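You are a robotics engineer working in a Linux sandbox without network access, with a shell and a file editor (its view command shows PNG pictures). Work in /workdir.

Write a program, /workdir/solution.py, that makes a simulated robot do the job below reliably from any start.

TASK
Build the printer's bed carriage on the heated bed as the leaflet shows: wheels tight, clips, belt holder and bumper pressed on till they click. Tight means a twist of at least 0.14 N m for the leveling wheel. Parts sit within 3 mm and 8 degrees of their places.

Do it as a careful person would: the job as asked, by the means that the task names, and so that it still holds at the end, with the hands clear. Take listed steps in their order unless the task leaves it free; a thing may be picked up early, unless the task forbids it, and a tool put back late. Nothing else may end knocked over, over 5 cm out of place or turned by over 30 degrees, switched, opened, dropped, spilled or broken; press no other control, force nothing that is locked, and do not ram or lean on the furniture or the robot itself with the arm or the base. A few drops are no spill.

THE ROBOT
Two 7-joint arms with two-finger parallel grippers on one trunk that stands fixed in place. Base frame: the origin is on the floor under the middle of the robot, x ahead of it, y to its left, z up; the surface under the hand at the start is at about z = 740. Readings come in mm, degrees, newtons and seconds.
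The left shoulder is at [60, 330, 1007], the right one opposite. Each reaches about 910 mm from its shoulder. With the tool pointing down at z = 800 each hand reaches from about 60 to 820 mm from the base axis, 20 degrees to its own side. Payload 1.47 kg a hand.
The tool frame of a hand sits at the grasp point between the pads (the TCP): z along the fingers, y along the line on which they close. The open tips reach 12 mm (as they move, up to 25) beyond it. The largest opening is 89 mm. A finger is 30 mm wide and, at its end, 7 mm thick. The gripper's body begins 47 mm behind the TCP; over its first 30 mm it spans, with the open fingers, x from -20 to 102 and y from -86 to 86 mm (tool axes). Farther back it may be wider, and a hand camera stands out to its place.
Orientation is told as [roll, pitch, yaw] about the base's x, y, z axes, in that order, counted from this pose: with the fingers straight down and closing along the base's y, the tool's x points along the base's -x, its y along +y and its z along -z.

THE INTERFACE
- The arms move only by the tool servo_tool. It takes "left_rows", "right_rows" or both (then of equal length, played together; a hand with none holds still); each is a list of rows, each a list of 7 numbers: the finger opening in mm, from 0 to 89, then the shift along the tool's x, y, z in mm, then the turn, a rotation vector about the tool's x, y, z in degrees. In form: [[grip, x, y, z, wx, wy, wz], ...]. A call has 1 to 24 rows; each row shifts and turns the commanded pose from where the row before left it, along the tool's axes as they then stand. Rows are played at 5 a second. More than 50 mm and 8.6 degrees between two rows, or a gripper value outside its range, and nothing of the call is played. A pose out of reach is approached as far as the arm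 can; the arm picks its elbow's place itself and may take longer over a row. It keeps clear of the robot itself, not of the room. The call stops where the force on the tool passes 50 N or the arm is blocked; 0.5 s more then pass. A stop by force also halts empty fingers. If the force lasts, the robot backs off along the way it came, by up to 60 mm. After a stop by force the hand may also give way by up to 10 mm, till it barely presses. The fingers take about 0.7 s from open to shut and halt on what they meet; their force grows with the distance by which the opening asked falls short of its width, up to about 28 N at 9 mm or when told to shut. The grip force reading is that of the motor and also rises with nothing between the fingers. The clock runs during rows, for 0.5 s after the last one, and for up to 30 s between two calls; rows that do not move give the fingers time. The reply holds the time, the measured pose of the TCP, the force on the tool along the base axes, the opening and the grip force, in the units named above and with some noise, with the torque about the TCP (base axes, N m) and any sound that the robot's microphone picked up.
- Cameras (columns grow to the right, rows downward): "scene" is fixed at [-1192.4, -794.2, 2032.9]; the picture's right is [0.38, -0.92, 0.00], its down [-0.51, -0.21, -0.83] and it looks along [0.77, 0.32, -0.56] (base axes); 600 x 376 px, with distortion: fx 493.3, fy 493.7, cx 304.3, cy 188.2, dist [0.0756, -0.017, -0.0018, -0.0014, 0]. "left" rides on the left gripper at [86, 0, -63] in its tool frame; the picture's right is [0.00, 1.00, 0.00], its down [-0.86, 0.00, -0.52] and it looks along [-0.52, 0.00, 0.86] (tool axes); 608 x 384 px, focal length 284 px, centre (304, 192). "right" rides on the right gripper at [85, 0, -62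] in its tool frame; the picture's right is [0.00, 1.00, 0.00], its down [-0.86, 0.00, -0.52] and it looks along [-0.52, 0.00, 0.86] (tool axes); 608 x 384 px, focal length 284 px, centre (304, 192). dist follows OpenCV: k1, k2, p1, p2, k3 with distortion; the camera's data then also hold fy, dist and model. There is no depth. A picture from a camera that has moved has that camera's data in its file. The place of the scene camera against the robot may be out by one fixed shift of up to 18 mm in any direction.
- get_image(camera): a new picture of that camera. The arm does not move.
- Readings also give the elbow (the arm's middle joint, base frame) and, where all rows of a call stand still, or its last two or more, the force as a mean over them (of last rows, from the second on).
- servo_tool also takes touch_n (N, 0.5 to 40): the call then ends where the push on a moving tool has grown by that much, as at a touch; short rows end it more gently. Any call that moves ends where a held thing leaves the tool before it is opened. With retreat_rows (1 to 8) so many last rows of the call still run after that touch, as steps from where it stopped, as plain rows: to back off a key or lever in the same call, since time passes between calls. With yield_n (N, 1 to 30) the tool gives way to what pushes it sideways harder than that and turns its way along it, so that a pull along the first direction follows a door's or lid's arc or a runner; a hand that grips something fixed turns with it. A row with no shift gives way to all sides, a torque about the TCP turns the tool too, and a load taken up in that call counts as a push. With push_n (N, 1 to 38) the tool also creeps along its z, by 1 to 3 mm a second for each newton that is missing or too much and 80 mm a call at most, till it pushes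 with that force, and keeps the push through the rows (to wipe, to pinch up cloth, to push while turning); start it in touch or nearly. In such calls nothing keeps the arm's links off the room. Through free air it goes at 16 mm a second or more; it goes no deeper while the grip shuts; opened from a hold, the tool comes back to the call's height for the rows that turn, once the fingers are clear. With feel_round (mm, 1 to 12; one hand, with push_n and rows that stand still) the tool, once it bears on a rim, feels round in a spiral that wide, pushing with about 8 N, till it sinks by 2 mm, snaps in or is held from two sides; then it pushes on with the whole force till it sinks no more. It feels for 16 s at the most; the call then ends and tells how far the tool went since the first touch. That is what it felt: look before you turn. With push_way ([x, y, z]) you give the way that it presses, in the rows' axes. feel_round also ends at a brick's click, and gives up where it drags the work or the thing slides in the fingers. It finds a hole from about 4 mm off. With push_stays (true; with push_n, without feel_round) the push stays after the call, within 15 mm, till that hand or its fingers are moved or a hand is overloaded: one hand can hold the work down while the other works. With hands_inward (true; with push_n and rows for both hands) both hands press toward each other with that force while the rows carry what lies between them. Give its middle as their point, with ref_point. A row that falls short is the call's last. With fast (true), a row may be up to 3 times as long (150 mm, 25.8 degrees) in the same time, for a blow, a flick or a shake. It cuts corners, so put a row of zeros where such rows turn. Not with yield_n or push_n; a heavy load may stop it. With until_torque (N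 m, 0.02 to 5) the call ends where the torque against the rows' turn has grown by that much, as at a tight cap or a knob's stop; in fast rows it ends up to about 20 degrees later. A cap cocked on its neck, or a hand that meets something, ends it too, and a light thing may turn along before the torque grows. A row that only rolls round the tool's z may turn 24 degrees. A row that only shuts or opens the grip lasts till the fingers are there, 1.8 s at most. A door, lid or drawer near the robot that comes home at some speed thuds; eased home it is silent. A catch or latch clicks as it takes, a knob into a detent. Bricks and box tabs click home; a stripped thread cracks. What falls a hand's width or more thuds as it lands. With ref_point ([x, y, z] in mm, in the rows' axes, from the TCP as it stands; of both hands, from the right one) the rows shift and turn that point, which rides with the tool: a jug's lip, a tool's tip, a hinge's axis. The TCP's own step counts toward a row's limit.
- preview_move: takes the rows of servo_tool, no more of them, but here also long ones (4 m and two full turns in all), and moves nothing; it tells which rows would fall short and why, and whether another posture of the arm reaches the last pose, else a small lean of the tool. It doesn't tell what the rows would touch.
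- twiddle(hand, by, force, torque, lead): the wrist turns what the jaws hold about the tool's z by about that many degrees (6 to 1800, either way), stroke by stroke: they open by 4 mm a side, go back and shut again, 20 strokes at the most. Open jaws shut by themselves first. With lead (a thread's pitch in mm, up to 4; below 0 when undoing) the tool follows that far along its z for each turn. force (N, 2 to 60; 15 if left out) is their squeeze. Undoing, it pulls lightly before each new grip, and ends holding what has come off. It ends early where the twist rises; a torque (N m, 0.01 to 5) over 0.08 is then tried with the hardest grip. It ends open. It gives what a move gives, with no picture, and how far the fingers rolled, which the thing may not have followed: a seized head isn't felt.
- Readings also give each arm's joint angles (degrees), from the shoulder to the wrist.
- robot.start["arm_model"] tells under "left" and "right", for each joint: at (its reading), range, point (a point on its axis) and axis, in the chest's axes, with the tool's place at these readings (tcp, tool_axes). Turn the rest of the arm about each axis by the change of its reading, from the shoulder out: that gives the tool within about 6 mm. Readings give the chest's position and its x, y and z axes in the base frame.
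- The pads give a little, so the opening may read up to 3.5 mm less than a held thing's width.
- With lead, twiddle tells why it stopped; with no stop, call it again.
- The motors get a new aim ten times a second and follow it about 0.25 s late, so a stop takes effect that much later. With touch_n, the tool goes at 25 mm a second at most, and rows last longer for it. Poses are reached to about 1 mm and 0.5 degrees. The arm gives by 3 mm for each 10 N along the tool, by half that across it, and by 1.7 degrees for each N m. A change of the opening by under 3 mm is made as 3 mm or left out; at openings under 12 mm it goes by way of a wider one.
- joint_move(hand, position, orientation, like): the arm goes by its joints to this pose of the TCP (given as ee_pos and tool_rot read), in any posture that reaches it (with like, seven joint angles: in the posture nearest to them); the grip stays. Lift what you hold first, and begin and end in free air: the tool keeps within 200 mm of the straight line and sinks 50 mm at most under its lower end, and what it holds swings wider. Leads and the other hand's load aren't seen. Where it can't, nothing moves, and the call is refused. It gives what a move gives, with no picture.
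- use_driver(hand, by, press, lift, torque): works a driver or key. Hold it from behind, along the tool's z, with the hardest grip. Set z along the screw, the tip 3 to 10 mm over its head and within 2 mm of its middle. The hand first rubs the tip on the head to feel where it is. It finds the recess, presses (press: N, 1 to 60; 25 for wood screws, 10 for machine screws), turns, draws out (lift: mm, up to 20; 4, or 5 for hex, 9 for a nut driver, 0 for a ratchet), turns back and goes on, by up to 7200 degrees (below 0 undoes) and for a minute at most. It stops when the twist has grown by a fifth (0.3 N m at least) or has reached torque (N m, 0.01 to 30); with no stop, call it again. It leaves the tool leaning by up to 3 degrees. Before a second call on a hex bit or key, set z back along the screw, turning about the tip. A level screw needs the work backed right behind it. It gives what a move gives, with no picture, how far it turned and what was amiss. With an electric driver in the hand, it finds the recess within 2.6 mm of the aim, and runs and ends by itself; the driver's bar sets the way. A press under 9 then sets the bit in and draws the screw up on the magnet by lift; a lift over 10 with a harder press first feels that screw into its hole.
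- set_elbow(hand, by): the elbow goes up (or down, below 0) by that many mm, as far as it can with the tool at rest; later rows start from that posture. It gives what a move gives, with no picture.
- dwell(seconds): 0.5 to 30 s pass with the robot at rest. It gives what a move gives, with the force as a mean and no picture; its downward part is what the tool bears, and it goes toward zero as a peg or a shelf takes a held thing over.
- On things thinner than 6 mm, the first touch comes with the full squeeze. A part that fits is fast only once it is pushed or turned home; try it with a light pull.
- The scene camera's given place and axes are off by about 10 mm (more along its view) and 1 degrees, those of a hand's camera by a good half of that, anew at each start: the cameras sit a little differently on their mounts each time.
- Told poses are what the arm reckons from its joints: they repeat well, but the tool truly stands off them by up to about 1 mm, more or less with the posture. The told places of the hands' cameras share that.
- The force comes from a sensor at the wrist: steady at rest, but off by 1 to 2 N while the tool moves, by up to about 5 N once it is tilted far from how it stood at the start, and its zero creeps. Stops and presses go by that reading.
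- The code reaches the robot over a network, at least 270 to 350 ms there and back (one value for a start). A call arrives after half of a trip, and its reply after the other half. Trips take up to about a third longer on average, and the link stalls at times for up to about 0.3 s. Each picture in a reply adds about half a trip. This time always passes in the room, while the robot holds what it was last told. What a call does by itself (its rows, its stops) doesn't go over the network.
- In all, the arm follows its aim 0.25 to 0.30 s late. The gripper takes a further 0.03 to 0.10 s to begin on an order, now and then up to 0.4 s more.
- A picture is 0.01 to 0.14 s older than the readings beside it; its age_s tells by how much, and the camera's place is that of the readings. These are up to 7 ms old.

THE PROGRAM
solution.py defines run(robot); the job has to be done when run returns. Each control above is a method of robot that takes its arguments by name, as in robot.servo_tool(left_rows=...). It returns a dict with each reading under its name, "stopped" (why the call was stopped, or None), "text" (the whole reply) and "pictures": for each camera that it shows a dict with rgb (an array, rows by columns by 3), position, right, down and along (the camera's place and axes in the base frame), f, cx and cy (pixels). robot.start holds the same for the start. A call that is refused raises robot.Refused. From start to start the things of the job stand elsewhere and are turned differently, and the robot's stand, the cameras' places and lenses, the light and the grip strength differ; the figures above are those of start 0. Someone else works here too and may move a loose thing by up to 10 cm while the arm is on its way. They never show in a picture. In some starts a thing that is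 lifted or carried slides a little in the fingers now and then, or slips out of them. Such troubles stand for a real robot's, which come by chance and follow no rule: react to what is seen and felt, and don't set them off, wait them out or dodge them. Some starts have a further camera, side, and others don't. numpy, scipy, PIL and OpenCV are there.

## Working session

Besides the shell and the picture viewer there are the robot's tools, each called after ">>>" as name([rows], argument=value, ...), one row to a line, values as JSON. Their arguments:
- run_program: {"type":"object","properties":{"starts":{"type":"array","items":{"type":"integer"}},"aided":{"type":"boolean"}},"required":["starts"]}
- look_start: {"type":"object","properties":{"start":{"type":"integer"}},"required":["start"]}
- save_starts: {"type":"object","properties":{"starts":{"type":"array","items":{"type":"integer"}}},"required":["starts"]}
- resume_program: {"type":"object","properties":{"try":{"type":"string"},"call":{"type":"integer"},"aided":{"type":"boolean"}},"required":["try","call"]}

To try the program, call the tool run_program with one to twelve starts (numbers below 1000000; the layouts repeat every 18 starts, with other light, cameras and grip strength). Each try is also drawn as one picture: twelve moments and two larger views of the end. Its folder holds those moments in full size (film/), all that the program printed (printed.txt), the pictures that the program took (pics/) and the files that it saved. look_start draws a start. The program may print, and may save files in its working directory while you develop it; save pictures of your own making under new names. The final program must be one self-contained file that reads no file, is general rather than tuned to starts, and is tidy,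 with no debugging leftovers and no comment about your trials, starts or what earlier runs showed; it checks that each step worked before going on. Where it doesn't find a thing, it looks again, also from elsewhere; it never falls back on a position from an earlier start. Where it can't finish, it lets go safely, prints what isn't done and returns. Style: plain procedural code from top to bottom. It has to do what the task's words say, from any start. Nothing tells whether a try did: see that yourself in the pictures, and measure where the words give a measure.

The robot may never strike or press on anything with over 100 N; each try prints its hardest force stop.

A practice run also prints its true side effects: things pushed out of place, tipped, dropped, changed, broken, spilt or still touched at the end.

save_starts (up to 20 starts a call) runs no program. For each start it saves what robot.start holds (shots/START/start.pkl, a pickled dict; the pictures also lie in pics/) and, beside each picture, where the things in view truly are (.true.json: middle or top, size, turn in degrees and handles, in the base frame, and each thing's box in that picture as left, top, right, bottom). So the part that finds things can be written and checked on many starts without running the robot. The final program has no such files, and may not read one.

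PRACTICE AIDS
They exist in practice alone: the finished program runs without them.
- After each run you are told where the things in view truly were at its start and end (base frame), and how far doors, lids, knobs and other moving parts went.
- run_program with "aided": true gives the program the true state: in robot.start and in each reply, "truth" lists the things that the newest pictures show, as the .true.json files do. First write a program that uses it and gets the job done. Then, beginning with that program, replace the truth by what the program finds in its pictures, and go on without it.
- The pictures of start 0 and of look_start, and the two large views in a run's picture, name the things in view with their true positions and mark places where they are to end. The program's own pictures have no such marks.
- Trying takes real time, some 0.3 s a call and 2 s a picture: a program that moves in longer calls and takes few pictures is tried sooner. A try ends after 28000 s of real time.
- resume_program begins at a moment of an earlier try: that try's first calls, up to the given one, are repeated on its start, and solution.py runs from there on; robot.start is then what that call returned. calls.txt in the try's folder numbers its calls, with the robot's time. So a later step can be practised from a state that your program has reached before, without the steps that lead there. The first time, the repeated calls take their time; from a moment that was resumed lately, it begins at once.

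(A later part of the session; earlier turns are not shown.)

>>> run_program(starts=[102,103,104,105,106,107,108,109,110,111,112,113])

```text
start 102: the program ran to its end; ended at 1726 s after 796 calls; force stops 0; side effects: none; picture: runs/040_start102/film.png
truly, at the start (base frame, mm): terminal cover middle [322.0, 248.0, 748.0], turned 74.0 degrees; short spacer middle [639.0, -319.0, 747.0], turned -10.0 degrees; tall spacer middle [359.0, -111.0, 749.0], turned -44.0 degrees; tall spacer middle [466.0, -142.0, 749.0], turned 30.0 degrees; tall spacer middle [285.0, -55.0, 749.0], turned -111.0 degrees; carriage plate middle [507.0, 347.0, 770.0], turned -98.0 degrees; linear bearing middle [625.0, -216.0, 747.0], turned 11.0 degrees; linear bearing middle [503.0, -122.0, 747.0], turned -158.0 degrees; linear bearing middle [474.0, -281.0, 747.0], turned 36.0 degrees; leveling wheel middle [696.0, -298.0, 747.0], turned -121.0 degrees; leveling wheel middle [533.0, -417.0, 747.0], turned -82.0 degrees; leveling wheel middle [646.0, -111.0, 747.0], turned 36.0 degrees; leveling wheel middle [553.0, -213.0, 747.0], turned -117.0 degrees; bearing clip middle [300.0, -141.0, 748.0], turned -132.0 degrees; bearing clip middle [454.0, -358.0, 748.0], turned -105.0 degrees; bearing clip middle [612.0, -170.0, 748.0], turned 101.0 degrees
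truly, at the end (base frame, mm): terminal cover middle [584.0, 118.0, 757.0], turned -90.0 degrees; short spacer middle [578.0, 136.0, 759.0], turned 85.0 degrees; tall spacer middle [407.0, -35.0, 758.0], turned -44.0 degrees; tall spacer middle [408.0, 135.0, 758.0], turned -95.0 degrees; carriage plate middle [493.0, 51.0, 773.0], turned -90.0 degrees; linear bearing middle [493.0, 10.0, 781.0], turned 90.0 degrees; linear bearing middle [528.0, 92.0, 781.0], turned -90.0 degrees; linear bearing middle [460.0, 93.0, 781.0], turned 90.0 degrees; leveling wheel middle [408.0, 135.0, 778.0], turned -120.0 degrees; leveling wheel middle [407.0, -35.0, 778.0], turned -27.0 degrees; leveling wheel middle [578.0, 135.0, 778.0], turned 80.0 degrees; leveling wheel middle [577.0, -35.0, 778.0], turned -107.0 degrees; bearing clip middle [527.0, 93.0, 782.0], turned 90.0 degrees; bearing clip middle [493.0, 9.0, 782.0], turned -90.0 degrees; bearing clip middle [459.0, 93.0, 782.0], turned 90.0 degrees; belt holder middle [493.0, 51.0, 782.0], turned 90.0 degrees
the short spacer is not where it was: trying again
the left hand was stopped on its way: trying again
the left hand was stopped on its way: trying again

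start 103: the program ran to its end; ended at 1678 s after 778 calls; force stops 0; side effects: none; picture: runs/040_start103/film.png
truly, at the start (base frame, mm): terminal cover middle [359.0, 342.0, 748.0], turned 89.0 degrees; short spacer middle [456.0, -413.0, 747.0], turned -122.0 degrees; tall spacer middle [545.0, -404.0, 749.0], turned 49.0 degrees; tall spacer middle [362.0, -413.0, 749.0], turned -85.0 degrees; tall spacer middle [758.0, -427.0, 749.0], turned 7.0 degrees; carriage plate middle [526.0, 259.0, 770.0], turned -104.0 degrees; linear bearing middle [596.0, -295.0, 747.0], turned -66.0 degrees; leveling wheel middle [652.0, -44.0, 747.0], turned -114.0 degrees; leveling wheel middle [644.0, -158.0, 747.0], turned 142.0 degrees; leveling wheel middle [479.0, -524.0, 747.0], turned 168.0 degrees; leveling wheel middle [534.0, -271.0, 747.0], turned 63.0 degrees; bearing clip middle [501.0, -209.0, 748.0], turned -148.0 degrees; bearing clip middle [306.0, -213.0, 748.0], turned -115.0 degrees; bearing clip middle [511.0, -357.0, 748.0], turned 122.0 degrees; belt holder middle [352.0, 188.0, 750.0], turned 30.0 degrees; heated bed middle [492.0, -50.0, 761.0], turned -90.0 degrees
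truly, at the end (base frame, mm): terminal cover middle [584.0, 17.0, 757.0], turned -91.0 degrees; short spacer middle [578.0, 35.0, 759.0], turned 0.0 degrees; tall spacer middle [578.0, -135.0, 758.0], turned 58.0 degrees; tall spacer middle [408.0, -136.0, 758.0], turned -40.0 degrees; tall spacer middle [408.0, 34.0, 758.0], turned 67.0 degrees; carriage plate middle [493.0, -51.0, 773.0], turned -90.0 degrees; linear bearing middle [527.0, -9.0, 781.0], turned 90.0 degrees; linear bearing middle [493.0, -94.0, 781.0], turned 90.0 degrees; linear bearing middle [459.0, -8.0, 781.0], turned 90.0 degrees; leveling wheel middle [577.0, 34.0, 778.0], turned -113.0 degrees; leveling wheel middle [408.0, -136.0, 778.0], turned 170.0 degrees; leveling wheel middle [407.0, 34.0, 778.0], turned -133.0 degrees; leveling wheel middle [578.0, -136.0, 778.0], turned 79.0 degrees; bearing clip middle [459.0, -9.0, 782.0], turned -90.0 degrees; bearing clip middle [492.0, -93.0, 782.0], turned -90.0 degrees; bearing clip middle [527.0, -9.0, 782.0], turned 89.0 degrees
the tall spacer is not where it was: trying again

start 104: the program ran to its end; ended at 1631 s after 786 calls; force stops 0; side effects: none; picture: runs/040_start104/film.png
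truly, at the start (base frame, mm): terminal cover middle [660.0, 391.0, 748.0], turned -3.0 degrees; short spacer middle [682.0, -433.0, 747.0], turned -37.0 degrees; tall spacer middle [717.0, -157.0, 749.0], turned -125.0 degrees; tall spacer middle [621.0, -322.0, 749.0], turned -72.0 degrees; tall spacer middle [510.0, -350.0, 749.0], turned 90.0 degrees; carriage plate middle [648.0, 233.0, 770.0], turned -87.0 degrees; linear bearing middle [622.0, -433.0, 747.0], turned 92.0 degrees; linear bearing middle [675.0, -491.0, 747.0], turned -22.0 degrees; linear bearing middle [674.0, -309.0, 747.0], turned 151.0 degrees; leveling wheel middle [798.0, 40.0, 747.0], turned -126.0 degrees; leveling wheel middle [538.0, -469.0, 747.0], turned -117.0 degrees; leveling wheel middle [819.0, -261.0, 747.0], turned 170.0 degrees; leveling wheel middle [859.0, -409.0, 747.0], turned -98.0 degrees; bearing clip middle [478.0, -222.0, 748.0], turned -171.0 degrees; bearing clip middle [720.0, -259.0, 748.0], turned 115.0 degrees; bearing clip middle [472.0, -120.0, 748.0], turned -139.0 degrees
truly, at the end (base frame, mm): terminal cover middle [734.0, 66.0, 757.0], turned -90.0 degrees; short spacer middle [728.0, 84.0, 759.0], turned 56.0 degrees; tall spacer middle [728.0, -86.0, 758.0], turned -124.0 degrees; tall spacer middle [558.0, -86.0, 758.0], turned -40.0 degrees; tall spacer middle [558.0, 84.0, 758.0], turned 134.0 degrees; carriage plate middle [643.0, -2.0, 773.0], turned -90.0 degrees; linear bearing middle [609.0, 40.0, 780.0], turned -89.0 degrees; linear bearing middle [643.0, -45.0, 781.0], turned 90.0 degrees; linear bearing middle [677.0, 40.0, 781.0], turned -89.0 degrees; leveling wheel middle [727.0, 84.0, 778.0], turned -122.0 degrees; leveling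 wheel middle [727.0, -86.0, 778.0], turned -88.0 degrees; leveling wheel middle [557.0, -86.0, 778.0], turned -167.0 degrees; leveling wheel middle [557.0, 84.0, 778.0], turned -58.0 degrees; bearing clip middle [643.0, -44.0, 782.0], turned 90.0 degrees; bearing clip middle [609.0, 40.0, 782.0], turned 90.0 degrees; bearing clip middle [677.0, 40.0, 782.0], turned 90.0 degrees
the left hand was stopped on its way: trying again

start 105: the program ran to its end; ended at 1642 s after 748 calls; force stops 0; side effects: none; picture: runs/040_start105/film.png
truly, at the start (base frame, mm): terminal cover middle [422.0, 98.0, 748.0], turned 82.0 degrees; short spacer middle [586.0, -273.0, 747.0], turned -55.0 degrees; tall spacer middle [727.0, -248.0, 749.0], turned -167.0 degrees; tall spacer middle [751.0, -112.0, 749.0], turned 146.0 degrees; tall spacer middle [651.0, -164.0, 749.0], turned -3.0 degrees; carriage plate middle [645.0, 226.0, 770.0], turned -91.0 degrees; linear bearing middle [477.0, -379.0, 747.0], turned 79.0 degrees; linear bearing middle [730.0, -159.0, 747.0], turned -93.0 degrees; linear bearing middle [411.0, -382.0, 747.0], turned -125.0 degrees; leveling wheel middle [752.0, -338.0, 747.0], turned -118.0 degrees; leveling wheel middle [635.0, -488.0, 747.0], turned -129.0 degrees; leveling wheel middle [672.0, -276.0, 747.0], turned 14.0 degrees; leveling wheel middle [418.0, -441.0, 747.0], turned 120.0 degrees; bearing clip middle [587.0, -318.0, 748.0], turned -135.0 degrees; bearing clip middle [597.0, -159.0, 748.0], turned 80.0 degrees; bearing clip middle [426.0, -154.0, 748.0], turned 179.0 degrees
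truly, at the end (base frame, mm): terminal cover middle [683.0, 66.0, 757.0], turned -89.0 degrees; short spacer middle [677.0, 85.0, 759.0], turned 19.0 degrees; tall spacer middle [507.0, -86.0, 758.0], turned -136.0 degrees; tall spacer middle [507.0, 84.0, 758.0], turned 146.0 degrees; carriage plate middle [591.0, -1.0, 773.0], turned -90.0 degrees; linear bearing middle [625.0, 39.0, 781.0], turned 90.0 degrees; linear bearing middle [592.0, -44.0, 781.0], turned -90.0 degrees; leveling wheel middle [677.0, -86.0, 778.0], turned -44.0 degrees; leveling wheel middle [507.0, 84.0, 778.0], turned -68.0 degrees; leveling wheel middle [677.0, 84.0, 778.0], turned 45.0 degrees; leveling wheel middle [507.0, -86.0, 778.0], turned 166.0 degrees; bearing clip middle [591.0, -43.0, 782.0], turned -90.0 degrees; bearing clip middle [625.0, 41.0, 782.0], turned 90.0 degrees; bearing clip middle [557.0, 41.0, 782.0], turned 90.0 degrees; belt holder middle [591.0, -1.0, 782.0], turned 90.0 degrees; end bumper middle [506.0, -1.0, 780.0], turned 126.0 degrees

start 106: the program ran to its end; ended at 1632 s after 766 calls; force stops 0; side effects: none; picture: runs/040_start106/film.png
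truly, at the start (base frame, mm): terminal cover middle [320.0, 186.0, 748.0], turned 164.0 degrees; short spacer middle [353.0, -55.0, 747.0], turned -118.0 degrees; tall spacer middle [541.0, -267.0, 749.0], turned 147.0 degrees; tall spacer middle [772.0, -195.0, 749.0], turned -88.0 degrees; carriage plate middle [548.0, 323.0, 770.0], turned -99.0 degrees; linear bearing middle [566.0, -222.0, 747.0], turned 148.0 degrees; linear bearing middle [617.0, -139.0, 747.0], turned 5.0 degrees; linear bearing middle [680.0, -146.0, 747.0], turned 57.0 degrees; leveling wheel middle [602.0, -472.0, 747.0], turned -33.0 degrees; leveling wheel middle [508.0, -138.0, 747.0], turned 54.0 degrees; leveling wheel middle [562.0, -365.0, 747.0], turned 32.0 degrees; bearing clip middle [294.0, 27.0, 748.0], turned -12.0 degrees; bearing clip middle [334.0, -153.0, 748.0], turned 81.0 degrees; bearing clip middle [493.0, -298.0, 748.0], turned -100.0 degrees; end bumper middle [464.0, 205.0, 749.0], turned -17.0 degrees; carriage rest middle [548.0, 323.0, 752.0], turned -99.0 degrees
truly, at the end (base frame, mm): terminal cover middle [583.0, 117.0, 757.0], turned -90.0 degrees; short spacer middle [578.0, 135.0, 759.0], turned -178.0 degrees; tall spacer middle [407.0, -34.0, 758.0], turned -117.0 degrees; tall spacer middle [408.0, 136.0, 758.0], turned -42.0 degrees; carriage plate middle [492.0, 51.0, 773.0], turned -90.0 degrees; linear bearing middle [492.0, 8.0, 780.0], turned -90.0 degrees; linear bearing middle [526.0, 94.0, 780.0], turned 90.0 degrees; linear bearing middle [459.0, 92.0, 781.0], turned 90.0 degrees; leveling wheel middle [408.0, 135.0, 778.0], turned 23.0 degrees; leveling wheel middle [577.0, -35.0, 778.0], turned -50.0 degrees; leveling wheel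 middle [578.0, 135.0, 778.0], turned 90.0 degrees; leveling wheel middle [407.0, -35.0, 778.0], turned 77.0 degrees; bearing clip middle [458.0, 93.0, 782.0], turned -90.0 degrees; bearing clip middle [526.0, 93.0, 782.0], turned 90.0 degrees; bearing clip middle [492.0, 9.0, 782.0], turned -90.0 degrees; belt holder middle [492.0, 51.0, 782.0], turned -90.0 degrees
the bearing does not go in: trying again

start 107: the program ran to its end; ended at 1446 s after 647 calls; force stops 0; side effects: none; picture: runs/040_start107/film.png
truly, at the start (base frame, mm): terminal cover middle [405.0, -105.0, 748.0], turned -150.0 degrees; short spacer middle [689.0, -244.0, 747.0], turned -56.0 degrees; tall spacer middle [575.0, -245.0, 749.0], turned -88.0 degrees; tall spacer middle [393.0, -245.0, 749.0], turned 91.0 degrees; tall spacer middle [738.0, -457.0, 749.0], turned -98.0 degrees; carriage plate middle [621.0, 233.0, 770.0], turned -96.0 degrees; linear bearing middle [432.0, -396.0, 747.0], turned -33.0 degrees; linear bearing middle [693.0, -304.0, 747.0], turned 96.0 degrees; linear bearing middle [737.0, -98.0, 747.0], turned 78.0 degrees; leveling wheel middle [768.0, -27.0, 747.0], turned -54.0 degrees; leveling wheel middle [775.0, -227.0, 747.0], turned -79.0 degrees; leveling wheel middle [516.0, -510.0, 747.0], turned 67.0 degrees; leveling wheel middle [667.0, -453.0, 747.0], turned -91.0 degrees; bearing clip middle [411.0, 97.0, 748.0], turned 167.0 degrees; bearing clip middle [433.0, -298.0, 748.0], turned -15.0 degrees; bearing clip middle [421.0, -188.0, 748.0], turned -158.0 degrees
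truly, at the end (base frame, mm): terminal cover middle [683.0, 17.0, 757.0], turned -90.0 degrees; short spacer middle [677.0, 35.0, 759.0], turned 114.0 degrees; tall spacer middle [677.0, -134.0, 758.0], turned -88.0 degrees; tall spacer middle [507.0, -134.0, 758.0], turned 106.0 degrees; tall spacer middle [507.0, 36.0, 758.0], turned -45.0 degrees; carriage plate middle [592.0, -49.0, 773.0], turned -90.0 degrees; linear bearing middle [592.0, -92.0, 780.0], turned 90.0 degrees; linear bearing middle [626.0, -8.0, 781.0], turned -90.0 degrees; linear bearing middle [806.0, -151.0, 748.0], turned -142.0 degrees; leveling wheel middle [507.0, 35.0, 778.0], turned -39.0 degrees; leveling wheel middle [677.0, 35.0, 778.0], turned -60.0 degrees; leveling wheel middle [507.0, -135.0, 778.0], turned 113.0 degrees; leveling wheel middle [677.0, -135.0, 778.0], turned -56.0 degrees; bearing clip middle [411.0, 97.0, 748.0], turned 167.0 degrees; bearing clip middle [433.0, -298.0, 748.0], turned -15.0 degrees; bearing clip middle [421.0, -188.0, 748.0], turned -158.0 degrees
the right hand was stopped on its way: trying again
the bearing is not where it was: trying again
the bearing is not where it was: trying again
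the bearing is not where it was: trying again
the bearing is not where it was: trying again
the bearing is not where it was: trying again
the bearing is not where it was: trying again
the bearing is not where it was: trying again
the bearing is not where it was: trying again
the bearing is not where it was: trying again
the bearing is not where it was: trying again
Stopped: the bearing could not be fitted. Not done: bearing, clip, clip, clip, bumper, holder.

start 108: the program ran to its end; ended at 1668 s after 789 calls; force stops 0; side effects: none; picture: runs/040_start108/film.png
truly, at the start (base frame, mm): terminal cover middle [263.0, -34.0, 748.0], turned -152.0 degrees; short spacer middle [501.0, -194.0, 747.0], turned -107.0 degrees; tall spacer middle [426.0, -281.0, 749.0], turned -71.0 degrees; tall spacer middle [644.0, -306.0, 749.0], turned 82.0 degrees; tall spacer middle [308.0, -242.0, 749.0], turned -38.0 degrees; carriage plate middle [411.0, 240.0, 770.0], turned -92.0 degrees; linear bearing middle [285.0, -374.0, 747.0], turned 37.0 degrees; linear bearing middle [275.0, -181.0, 747.0], turned -79.0 degrees; linear bearing middle [584.0, -239.0, 747.0], turned -136.0 degrees; leveling wheel middle [539.0, -311.0, 747.0], turned 106.0 degrees; leveling wheel middle [392.0, -393.0, 747.0], turned 126.0 degrees; leveling wheel middle [527.0, -381.0, 747.0], turned 21.0 degrees; leveling wheel middle [404.0, -501.0, 747.0], turned -169.0 degrees; bearing clip middle [270.0, 158.0, 748.0], turned -13.0 degrees; bearing clip middle [279.0, -109.0, 748.0], turned 129.0 degrees; bearing clip middle [519.0, -257.0, 748.0], turned -179.0 degrees
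truly, at the end (base frame, mm): terminal cover middle [534.0, 67.0, 757.0], turned -90.0 degrees; tall spacer middle [358.0, 85.0, 758.0], turned 140.0 degrees; tall spacer middle [358.0, -85.0, 758.0], turned -13.0 degrees; carriage plate middle [442.0, 0.0, 773.0], turned -90.0 degrees; linear bearing middle [408.0, 42.0, 781.0], turned 90.0 degrees; linear bearing middle [442.0, -43.0, 780.0], turned -90.0 degrees; linear bearing middle [476.0, 42.0, 781.0], turned -90.0 degrees; leveling wheel middle [527.0, 85.0, 778.0], turned -173.0 degrees; leveling wheel middle [357.0, -85.0, 778.0], turned -174.0 degrees; leveling wheel middle [527.0, -85.0, 778.0], turned 50.0 degrees; leveling wheel middle [357.0, 85.0, 778.0], turned -79.0 degrees; bearing clip middle [442.0, -42.0, 782.0], turned -90.0 degrees; bearing clip middle [408.0, 42.0, 782.0], turned 90.0 degrees; bearing clip middle [476.0, 42.0, 782.0], turned 90.0 degrees; belt holder middle [442.0, 0.0, 782.0], turned -90.0 degrees; end bumper middle [357.0, 0.0, 780.0], turned 100.0 degrees

start 109: the program ran to its end; ended at 1577 s after 741 calls; force stops 0; side effects: none; picture: runs/040_start109/film.png
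truly, at the start (base frame, mm): terminal cover middle [344.0, -149.0, 748.0], turned -96.0 degrees; short spacer middle [485.0, -263.0, 747.0], turned -151.0 degrees; tall spacer middle [673.0, -202.0, 749.0], turned -178.0 degrees; tall spacer middle [467.0, -302.0, 749.0], turned -14.0 degrees; tall spacer middle [540.0, -277.0, 749.0], turned -144.0 degrees; carriage plate middle [567.0, 227.0, 770.0], turned -92.0 degrees; linear bearing middle [357.0, -328.0, 747.0], turned 46.0 degrees; linear bearing middle [713.0, -360.0, 747.0], turned -109.0 degrees; linear bearing middle [554.0, -328.0, 747.0], turned -23.0 degrees; leveling wheel middle [578.0, -560.0, 747.0], turned -148.0 degrees; leveling wheel middle [437.0, -442.0, 747.0], turned -40.0 degrees; leveling wheel middle [599.0, -454.0, 747.0], turned 27.0 degrees; leveling wheel middle [327.0, -459.0, 747.0], turned 11.0 degrees; bearing clip middle [332.0, -212.0, 748.0], turned -75.0 degrees; bearing clip middle [602.0, -240.0, 748.0], turned -150.0 degrees; bearing clip middle [338.0, -281.0, 748.0], turned -151.0 degrees
truly, at the end (base frame, mm): terminal cover middle [584.0, 17.0, 757.0], turned -90.0 degrees; short spacer middle [578.0, 36.0, 759.0], turned -59.0 degrees; tall spacer middle [578.0, -135.0, 758.0], turned 152.0 degrees; tall spacer middle [407.0, -136.0, 758.0], turned 24.0 degrees; tall spacer middle [408.0, 35.0, 758.0], turned -97.0 degrees; carriage plate middle [493.0, -50.0, 773.0], turned -90.0 degrees; linear bearing middle [493.0, -92.0, 780.0], turned 90.0 degrees; linear bearing middle [459.0, -7.0, 781.0], turned -90.0 degrees; linear bearing middle [527.0, -7.0, 781.0], turned 90.0 degrees; leveling wheel middle [407.0, 35.0, 778.0], turned -71.0 degrees; leveling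 wheel middle [577.0, -135.0, 778.0], turned -19.0 degrees; leveling wheel middle [577.0, 35.0, 778.0], turned 73.0 degrees; leveling wheel middle [407.0, -135.0, 778.0], turned 75.0 degrees; bearing clip middle [459.0, -8.0, 782.0], turned -90.0 degrees; bearing clip middle [493.0, -92.0, 782.0], turned -90.0 degrees; bearing clip middle [527.0, -8.0, 782.0], turned 90.0 degrees

start 110: the program ran to its end; ended at 1812 s after 863 calls; force stops 0; side effects: none; picture: runs/040_start110/film.png
truly, at the start (base frame, mm): terminal cover middle [428.0, 174.0, 748.0], turned -157.0 degrees; short spacer middle [433.0, -181.0, 747.0], turned -42.0 degrees; tall spacer middle [727.0, -226.0, 749.0], turned 102.0 degrees; tall spacer middle [679.0, -238.0, 749.0], turned 18.0 degrees; tall spacer middle [800.0, -430.0, 749.0], turned -149.0 degrees; carriage plate middle [658.0, 246.0, 770.0], turned -107.0 degrees; linear bearing middle [768.0, -124.0, 747.0], turned 63.0 degrees; linear bearing middle [650.0, -360.0, 747.0], turned -67.0 degrees; linear bearing middle [581.0, -372.0, 747.0], turned -160.0 degrees; leveling wheel middle [385.0, -171.0, 747.0], turned -89.0 degrees; leveling wheel middle [703.0, -501.0, 747.0], turned 141.0 degrees; leveling wheel middle [642.0, -421.0, 747.0], turned 122.0 degrees; leveling wheel middle [789.0, -231.0, 747.0], turned 136.0 degrees; bearing clip middle [432.0, -451.0, 748.0], turned 117.0 degrees; bearing clip middle [431.0, -258.0, 748.0], turned -54.0 degrees; bearing clip middle [526.0, -523.0, 748.0], turned 12.0 degrees
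truly, at the end (base frame, mm): terminal cover middle [683.0, 17.0, 757.0], turned -90.0 degrees; short spacer middle [678.0, 35.0, 759.0], turned -20.0 degrees; tall spacer middle [508.0, -136.0, 758.0], turned 105.0 degrees; tall spacer middle [508.0, 34.0, 758.0], turned -90.0 degrees; carriage plate middle [592.0, -52.0, 773.0], turned -90.0 degrees; linear bearing middle [559.0, -9.0, 781.0], turned 90.0 degrees; linear bearing middle [593.0, -94.0, 781.0], turned 90.0 degrees; linear bearing middle [627.0, -11.0, 781.0], turned -90.0 degrees; leveling wheel middle [677.0, 34.0, 778.0], turned -59.0 degrees; leveling wheel middle [507.0, -136.0, 778.0], turned -175.0 degrees; leveling wheel middle [677.0, -136.0, 778.0], turned 152.0 degrees; leveling wheel middle [507.0, 34.0, 778.0], turned 174.0 degrees; bearing clip middle [626.0, -10.0, 782.0], turned 90.0 degrees; bearing clip middle [558.0, -10.0, 782.0], turned -90.0 degrees; bearing clip middle [592.0, -94.0, 782.0], turned -90.0 degrees; belt holder middle [592.0, -52.0, 782.0], turned 90.0 degrees
the right hand does not hold the part: trying again
the right hand was stopped on its way: trying again
the right hand was stopped on its way: trying again
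the left hand was stopped on its way: trying again

start 111: the program ran to its end; ended at 1842 s after 850 calls; force stops 0; side effects: none; picture: runs/040_start111/film.png
truly, at the start (base frame, mm): terminal cover middle [533.0, 404.0, 748.0], turned -12.0 degrees; short spacer middle [762.0, -407.0, 747.0], turned 150.0 degrees; tall spacer middle [444.0, 52.0, 749.0], turned -143.0 degrees; tall spacer middle [808.0, -366.0, 749.0], turned 98.0 degrees; tall spacer middle [702.0, -89.0, 749.0], turned -14.0 degrees; carriage plate middle [696.0, 352.0, 770.0], turned -105.0 degrees; linear bearing middle [430.0, 177.0, 747.0], turned -49.0 degrees; linear bearing middle [773.0, -84.0, 747.0], turned 49.0 degrees; linear bearing middle [463.0, 120.0, 747.0], turned -86.0 degrees; leveling wheel middle [445.0, -236.0, 747.0], turned 53.0 degrees; leveling wheel middle [647.0, -106.0, 747.0], turned 110.0 degrees; leveling wheel middle [648.0, -184.0, 747.0], turned 39.0 degrees; leveling wheel middle [688.0, -259.0, 747.0], turned -53.0 degrees; bearing clip middle [476.0, -70.0, 748.0], turned -43.0 degrees; bearing clip middle [745.0, -134.0, 748.0], turned -57.0 degrees; bearing clip middle [543.0, -371.0, 748.0], turned 135.0 degrees
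truly, at the end (base frame, mm): terminal cover middle [734.0, 166.0, 757.0], turned -90.0 degrees; short spacer middle [728.0, 184.0, 759.0], turned 148.0 degrees; tall spacer middle [558.0, 14.0, 758.0], turned -142.0 degrees; tall spacer middle [558.0, 184.0, 758.0], turned 148.0 degrees; carriage plate middle [643.0, 98.0, 773.0], turned -90.0 degrees; linear bearing middle [643.0, 57.0, 780.0], turned -90.0 degrees; linear bearing middle [609.0, 141.0, 781.0], turned 90.0 degrees; linear bearing middle [677.0, 139.0, 780.0], turned -90.0 degrees; leveling wheel middle [558.0, 14.0, 778.0], turned 68.0 degrees; leveling wheel middle [728.0, 184.0, 778.0], turned 122.0 degrees; leveling wheel middle [728.0, 14.0, 778.0], turned 53.0 degrees; leveling wheel middle [558.0, 184.0, 778.0], turned -2.0 degrees; bearing clip middle [677.0, 140.0, 782.0], turned 90.0 degrees; bearing clip middle [643.0, 56.0, 782.0], turned -90.0 degrees; bearing clip middle [609.0, 140.0, 782.0], turned 90.0 degrees; belt holder middle [643.0, 98.0, 782.0], turned -90.0 degrees
the wheel is not where it was: trying again
the clip does not go in: trying again

start 112: the program ran to its end; ended at 1588 s after 747 calls; force stops 0; side effects: none; picture: runs/040_start112/film.png
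truly, at the start (base frame, mm): terminal cover middle [384.0, 299.0, 748.0], turned -115.0 degrees; short spacer middle [402.0, -331.0, 747.0], turned -23.0 degrees; tall spacer middle [474.0, -233.0, 749.0], turned -97.0 degrees; tall spacer middle [572.0, -119.0, 749.0], turned -141.0 degrees; tall spacer middle [301.0, 23.0, 749.0], turned 97.0 degrees; carriage plate middle [533.0, 343.0, 770.0], turned -88.0 degrees; linear bearing middle [550.0, -196.0, 747.0], turned 79.0 degrees; linear bearing middle [484.0, -96.0, 747.0], turned 52.0 degrees; linear bearing middle [627.0, -184.0, 747.0], turned -123.0 degrees; leveling wheel middle [633.0, -101.0, 747.0], turned -89.0 degrees; leveling wheel middle [491.0, -172.0, 747.0], turned 129.0 degrees; leveling wheel middle [475.0, -315.0, 747.0], turned 22.0 degrees; leveling wheel middle [336.0, -238.0, 747.0], turned 142.0 degrees; bearing clip middle [317.0, 271.0, 748.0], turned -19.0 degrees; bearing clip middle [328.0, -63.0, 748.0], turned -121.0 degrees; bearing clip middle [304.0, 134.0, 748.0], turned -13.0 degrees
truly, at the end (base frame, mm): terminal cover middle [584.0, 167.0, 757.0], turned -90.0 degrees; short spacer middle [578.0, 185.0, 759.0], turned 67.0 degrees; tall spacer middle [408.0, 184.0, 758.0], turned -83.0 degrees; tall spacer middle [407.0, 15.0, 758.0], turned 95.0 degrees; carriage plate middle [494.0, 100.0, 773.0], turned -90.0 degrees; linear bearing middle [460.0, 143.0, 780.0], turned 90.0 degrees; linear bearing middle [527.0, 142.0, 781.0], turned 90.0 degrees; linear bearing middle [494.0, 58.0, 780.0], turned -90.0 degrees; leveling wheel middle [578.0, 14.0, 778.0], turned -88.0 degrees; leveling wheel middle [578.0, 184.0, 778.0], turned 159.0 degrees; leveling wheel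 middle [408.0, 184.0, 778.0], turned 86.0 degrees; leveling wheel middle [408.0, 14.0, 778.0], turned 174.0 degrees; bearing clip middle [460.0, 142.0, 782.0], turned 90.0 degrees; bearing clip middle [528.0, 142.0, 782.0], turned -90.0 degrees; bearing clip middle [494.0, 58.0, 782.0], turned 90.0 degrees; belt holder middle [494.0, 100.0, 782.0], turned 90.0 degrees
the bumper is not where it was: trying again

start 113: the program ran to its end; ended at 1564 s after 749 calls; force stops 0; side effects: none; picture: runs/040_start113/film.png
truly, at the start (base frame, mm): terminal cover middle [306.0, 411.0, 748.0], turned -39.0 degrees; short spacer middle [617.0, -231.0, 747.0], turned -125.0 degrees; tall spacer middle [284.0, -284.0, 749.0], turned -116.0 degrees; tall spacer middle [409.0, -121.0, 749.0], turned -174.0 degrees; tall spacer middle [294.0, -74.0, 749.0], turned -125.0 degrees; carriage plate middle [474.0, 394.0, 770.0], turned -72.0 degrees; linear bearing middle [485.0, -256.0, 747.0], turned -31.0 degrees; linear bearing middle [579.0, -124.0, 747.0], turned -94.0 degrees; linear bearing middle [532.0, -141.0, 747.0], turned -128.0 degrees; leveling wheel middle [475.0, -108.0, 747.0], turned -126.0 degrees; leveling wheel middle [608.0, -1.0, 747.0], turned -172.0 degrees; leveling wheel middle [324.0, -351.0, 747.0], turned 89.0 degrees; leveling wheel middle [451.0, -419.0, 747.0], turned -130.0 degrees; bearing clip middle [521.0, -196.0, 748.0], turned -117.0 degrees; bearing clip middle [288.0, -131.0, 748.0], turned -66.0 degrees; bearing clip middle [261.0, -198.0, 748.0], turned -93.0 degrees
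truly, at the end (base frame, mm): terminal cover middle [533.0, 167.0, 757.0], turned -91.0 degrees; short spacer middle [527.0, 185.0, 759.0], turned -66.0 degrees; tall spacer middle [356.0, 184.0, 758.0], turned -87.0 degrees; tall spacer middle [356.0, 14.0, 758.0], turned -124.0 degrees; carriage plate middle [441.0, 99.0, 773.0], turned -90.0 degrees; linear bearing middle [441.0, 57.0, 781.0], turned 90.0 degrees; linear bearing middle [407.0, 141.0, 780.0], turned -90.0 degrees; linear bearing middle [475.0, 140.0, 780.0], turned -90.0 degrees; leveling wheel middle [526.0, 14.0, 778.0], turned -109.0 degrees; leveling wheel middle [527.0, 184.0, 778.0], turned -123.0 degrees; leveling wheel middle [357.0, 184.0, 778.0], turned 149.0 degrees; leveling wheel middle [356.0, 14.0, 778.0], turned -70.0 degrees; bearing clip middle [475.0, 141.0, 782.0], turned -90.0 degrees; bearing clip middle [441.0, 57.0, 782.0], turned -90.0 degrees; bearing clip middle [407.0, 141.0, 782.0], turned -90.0 degrees; belt holder middle [441.0, 99.0, 782.0], turned 91.0 degrees
```

```bash
cd /workdir; ls runs/040_start107 | head; ls runs/040_start107/pics | wc -l; cat runs/040_start107/printed.txt; tail -130 runs/040_start107/calls.txt | cut -c1-150
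```

```text
calls.txt
film
film.png
pics
printed.txt
solution.py
222
the right hand was stopped on its way: trying again
the bearing is not where it was: trying again
the bearing is not where it was: trying again
the bearing is not where it was: trying again
the bearing is not where it was: trying again
the bearing is not where it was: trying again
the bearing is not where it was: trying again
the bearing is not where it was: trying again
the bearing is not where it was: trying again
the bearing is not where it was: trying again
the bearing is not where it was: trying again
Stopped: the bearing could not be fitted. Not done: bearing, clip, clip, clip, bumper, holder.
518 1189.8 s servo_tool
519 1190.9 s servo_tool
520 1193.9 s servo_tool
521 1211.6 s servo_tool
522 1212.7 s servo_tool
523 1213.7 s servo_tool
524 1214.8 s servo_tool
525 1215.9 s servo_tool
526 1217.0 s servo_tool
527 1218.3 s servo_tool
528 1220.2 s servo_tool
529 1221.4 s servo_tool
530 1221.7 s get_image
531 1224.5 s servo_tool
532 1224.8 s get_image
533 1226.3 s servo_tool
534 1228.6 s servo_tool
535 1232.7 s servo_tool
536 1233.1 s get_image
537 1236.3 s servo_tool
538 1236.7 s get_image
539 1238.9 s servo_tool
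540 1239.3 s get_image
541 1241.4 s servo_tool
542 1241.7 s get_image
543 1247.1 s servo_tool
544 1247.4 s get_image
545 1248.7 s servo_tool
546 1251.0 s servo_tool
547 1253.9 s servo_tool
548 1254.3 s get_image
549 1257.2 s servo_tool
550 1257.5 s get_image
551 1259.6 s servo_tool
552 1260.0 s get_image
553 1262.0 s servo_tool
554 1262.4 s get_image
555 1267.7 s servo_tool
556 1268.0 s get_image
557 1269.5 s servo_tool
558 1271.8 s servo_tool
559 1274.7 s servo_tool
560 1275.1 s get_image
561 1278.1 s servo_tool
562 1278.5 s get_image
563 1280.6 s servo_tool
564 1280.9 s get_image
565 1283.2 s servo_tool
566 1283.5 s get_image
567 1290.0 s servo_tool
568 1290.4 s get_image
569 1291.9 s servo_tool
570 1294.2 s servo_tool
571 1297.3 s servo_tool
572 1297.7 s get_image
573 1300.5 s servo_tool
574 1300.9 s get_image
575 1303.0 s servo_tool
576 1303.3 s get_image
577 1305.6 s servo_tool
578 1305.9 s get_image
579 1312.6 s servo_tool
580 1312.9 s get_image
581 1314.4 s servo_tool
582 1316.7 s servo_tool
583 1321.2 s servo_tool
584 1321.6 s get_image
585 1324.5 s servo_tool
586 1324.8 s get_image
587 1326.9 s servo_tool
588 1327.2 s get_image
589 1329.5 s servo_tool
590 1329.8 s get_image
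591 1335.4 s servo_tool
592 1335.7 s get_image
593 1337.2 s servo_tool
594 1339.5 s servo_tool
595 1342.4 s servo_tool
596 1342.8 s get_image
597 1345.8 s servo_tool
598 1346.2 s get_image
599 1348.3 s servo_tool
600 1348.6 s get_image
601 1350.9 s servo_tool
602 1351.2 s get_image
603 1356.7 s servo_tool
604 1357.0 s get_image
605 1358.5 s servo_tool
606 1360.8 s servo_tool
607 1363.7 s servo_tool
608 1364.1 s get_image
609 1367.1 s servo_tool
610 1367.5 s get_image
611 1369.7 s servo_tool
612 1370.0 s get_image
613 1372.3 s servo_tool
614 1372.7 s get_image
615 1378.4 s servo_tool
616 1382.0 s joint_move
617 1385.5 s servo_tool
618 1385.9 s get_image
619 1387.4 s servo_tool
620 1389.7 s servo_tool
621 1395.4 s servo_tool
622 1395.8 s get_image
623 1398.7 s servo_tool
624 1399.0 s get_image
625 1401.1 s servo_tool
626 1401.5 s get_image
627 1403.6 s servo_tool
628 1404.0 s get_image
629 1410.9 s servo_tool
630 1411.2 s get_image
631 1412.7 s servo_tool
632 1415.0 s servo_tool
633 1418.3 s servo_tool
634 1418.7 s get_image
635 1421.7 s servo_tool
636 1422.0 s get_image
637 1424.1 s servo_tool
638 1424.5 s get_image
639 1426.6 s servo_tool
640 1426.9 s get_image
641 1432.4 s servo_tool
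642 1432.8 s get_image
643 1434.3 s servo_tool
644 1436.6 s servo_tool
645 1439.3 s servo_tool
646 1442.3 s joint_move
647 1445.4 s servo_tool
```

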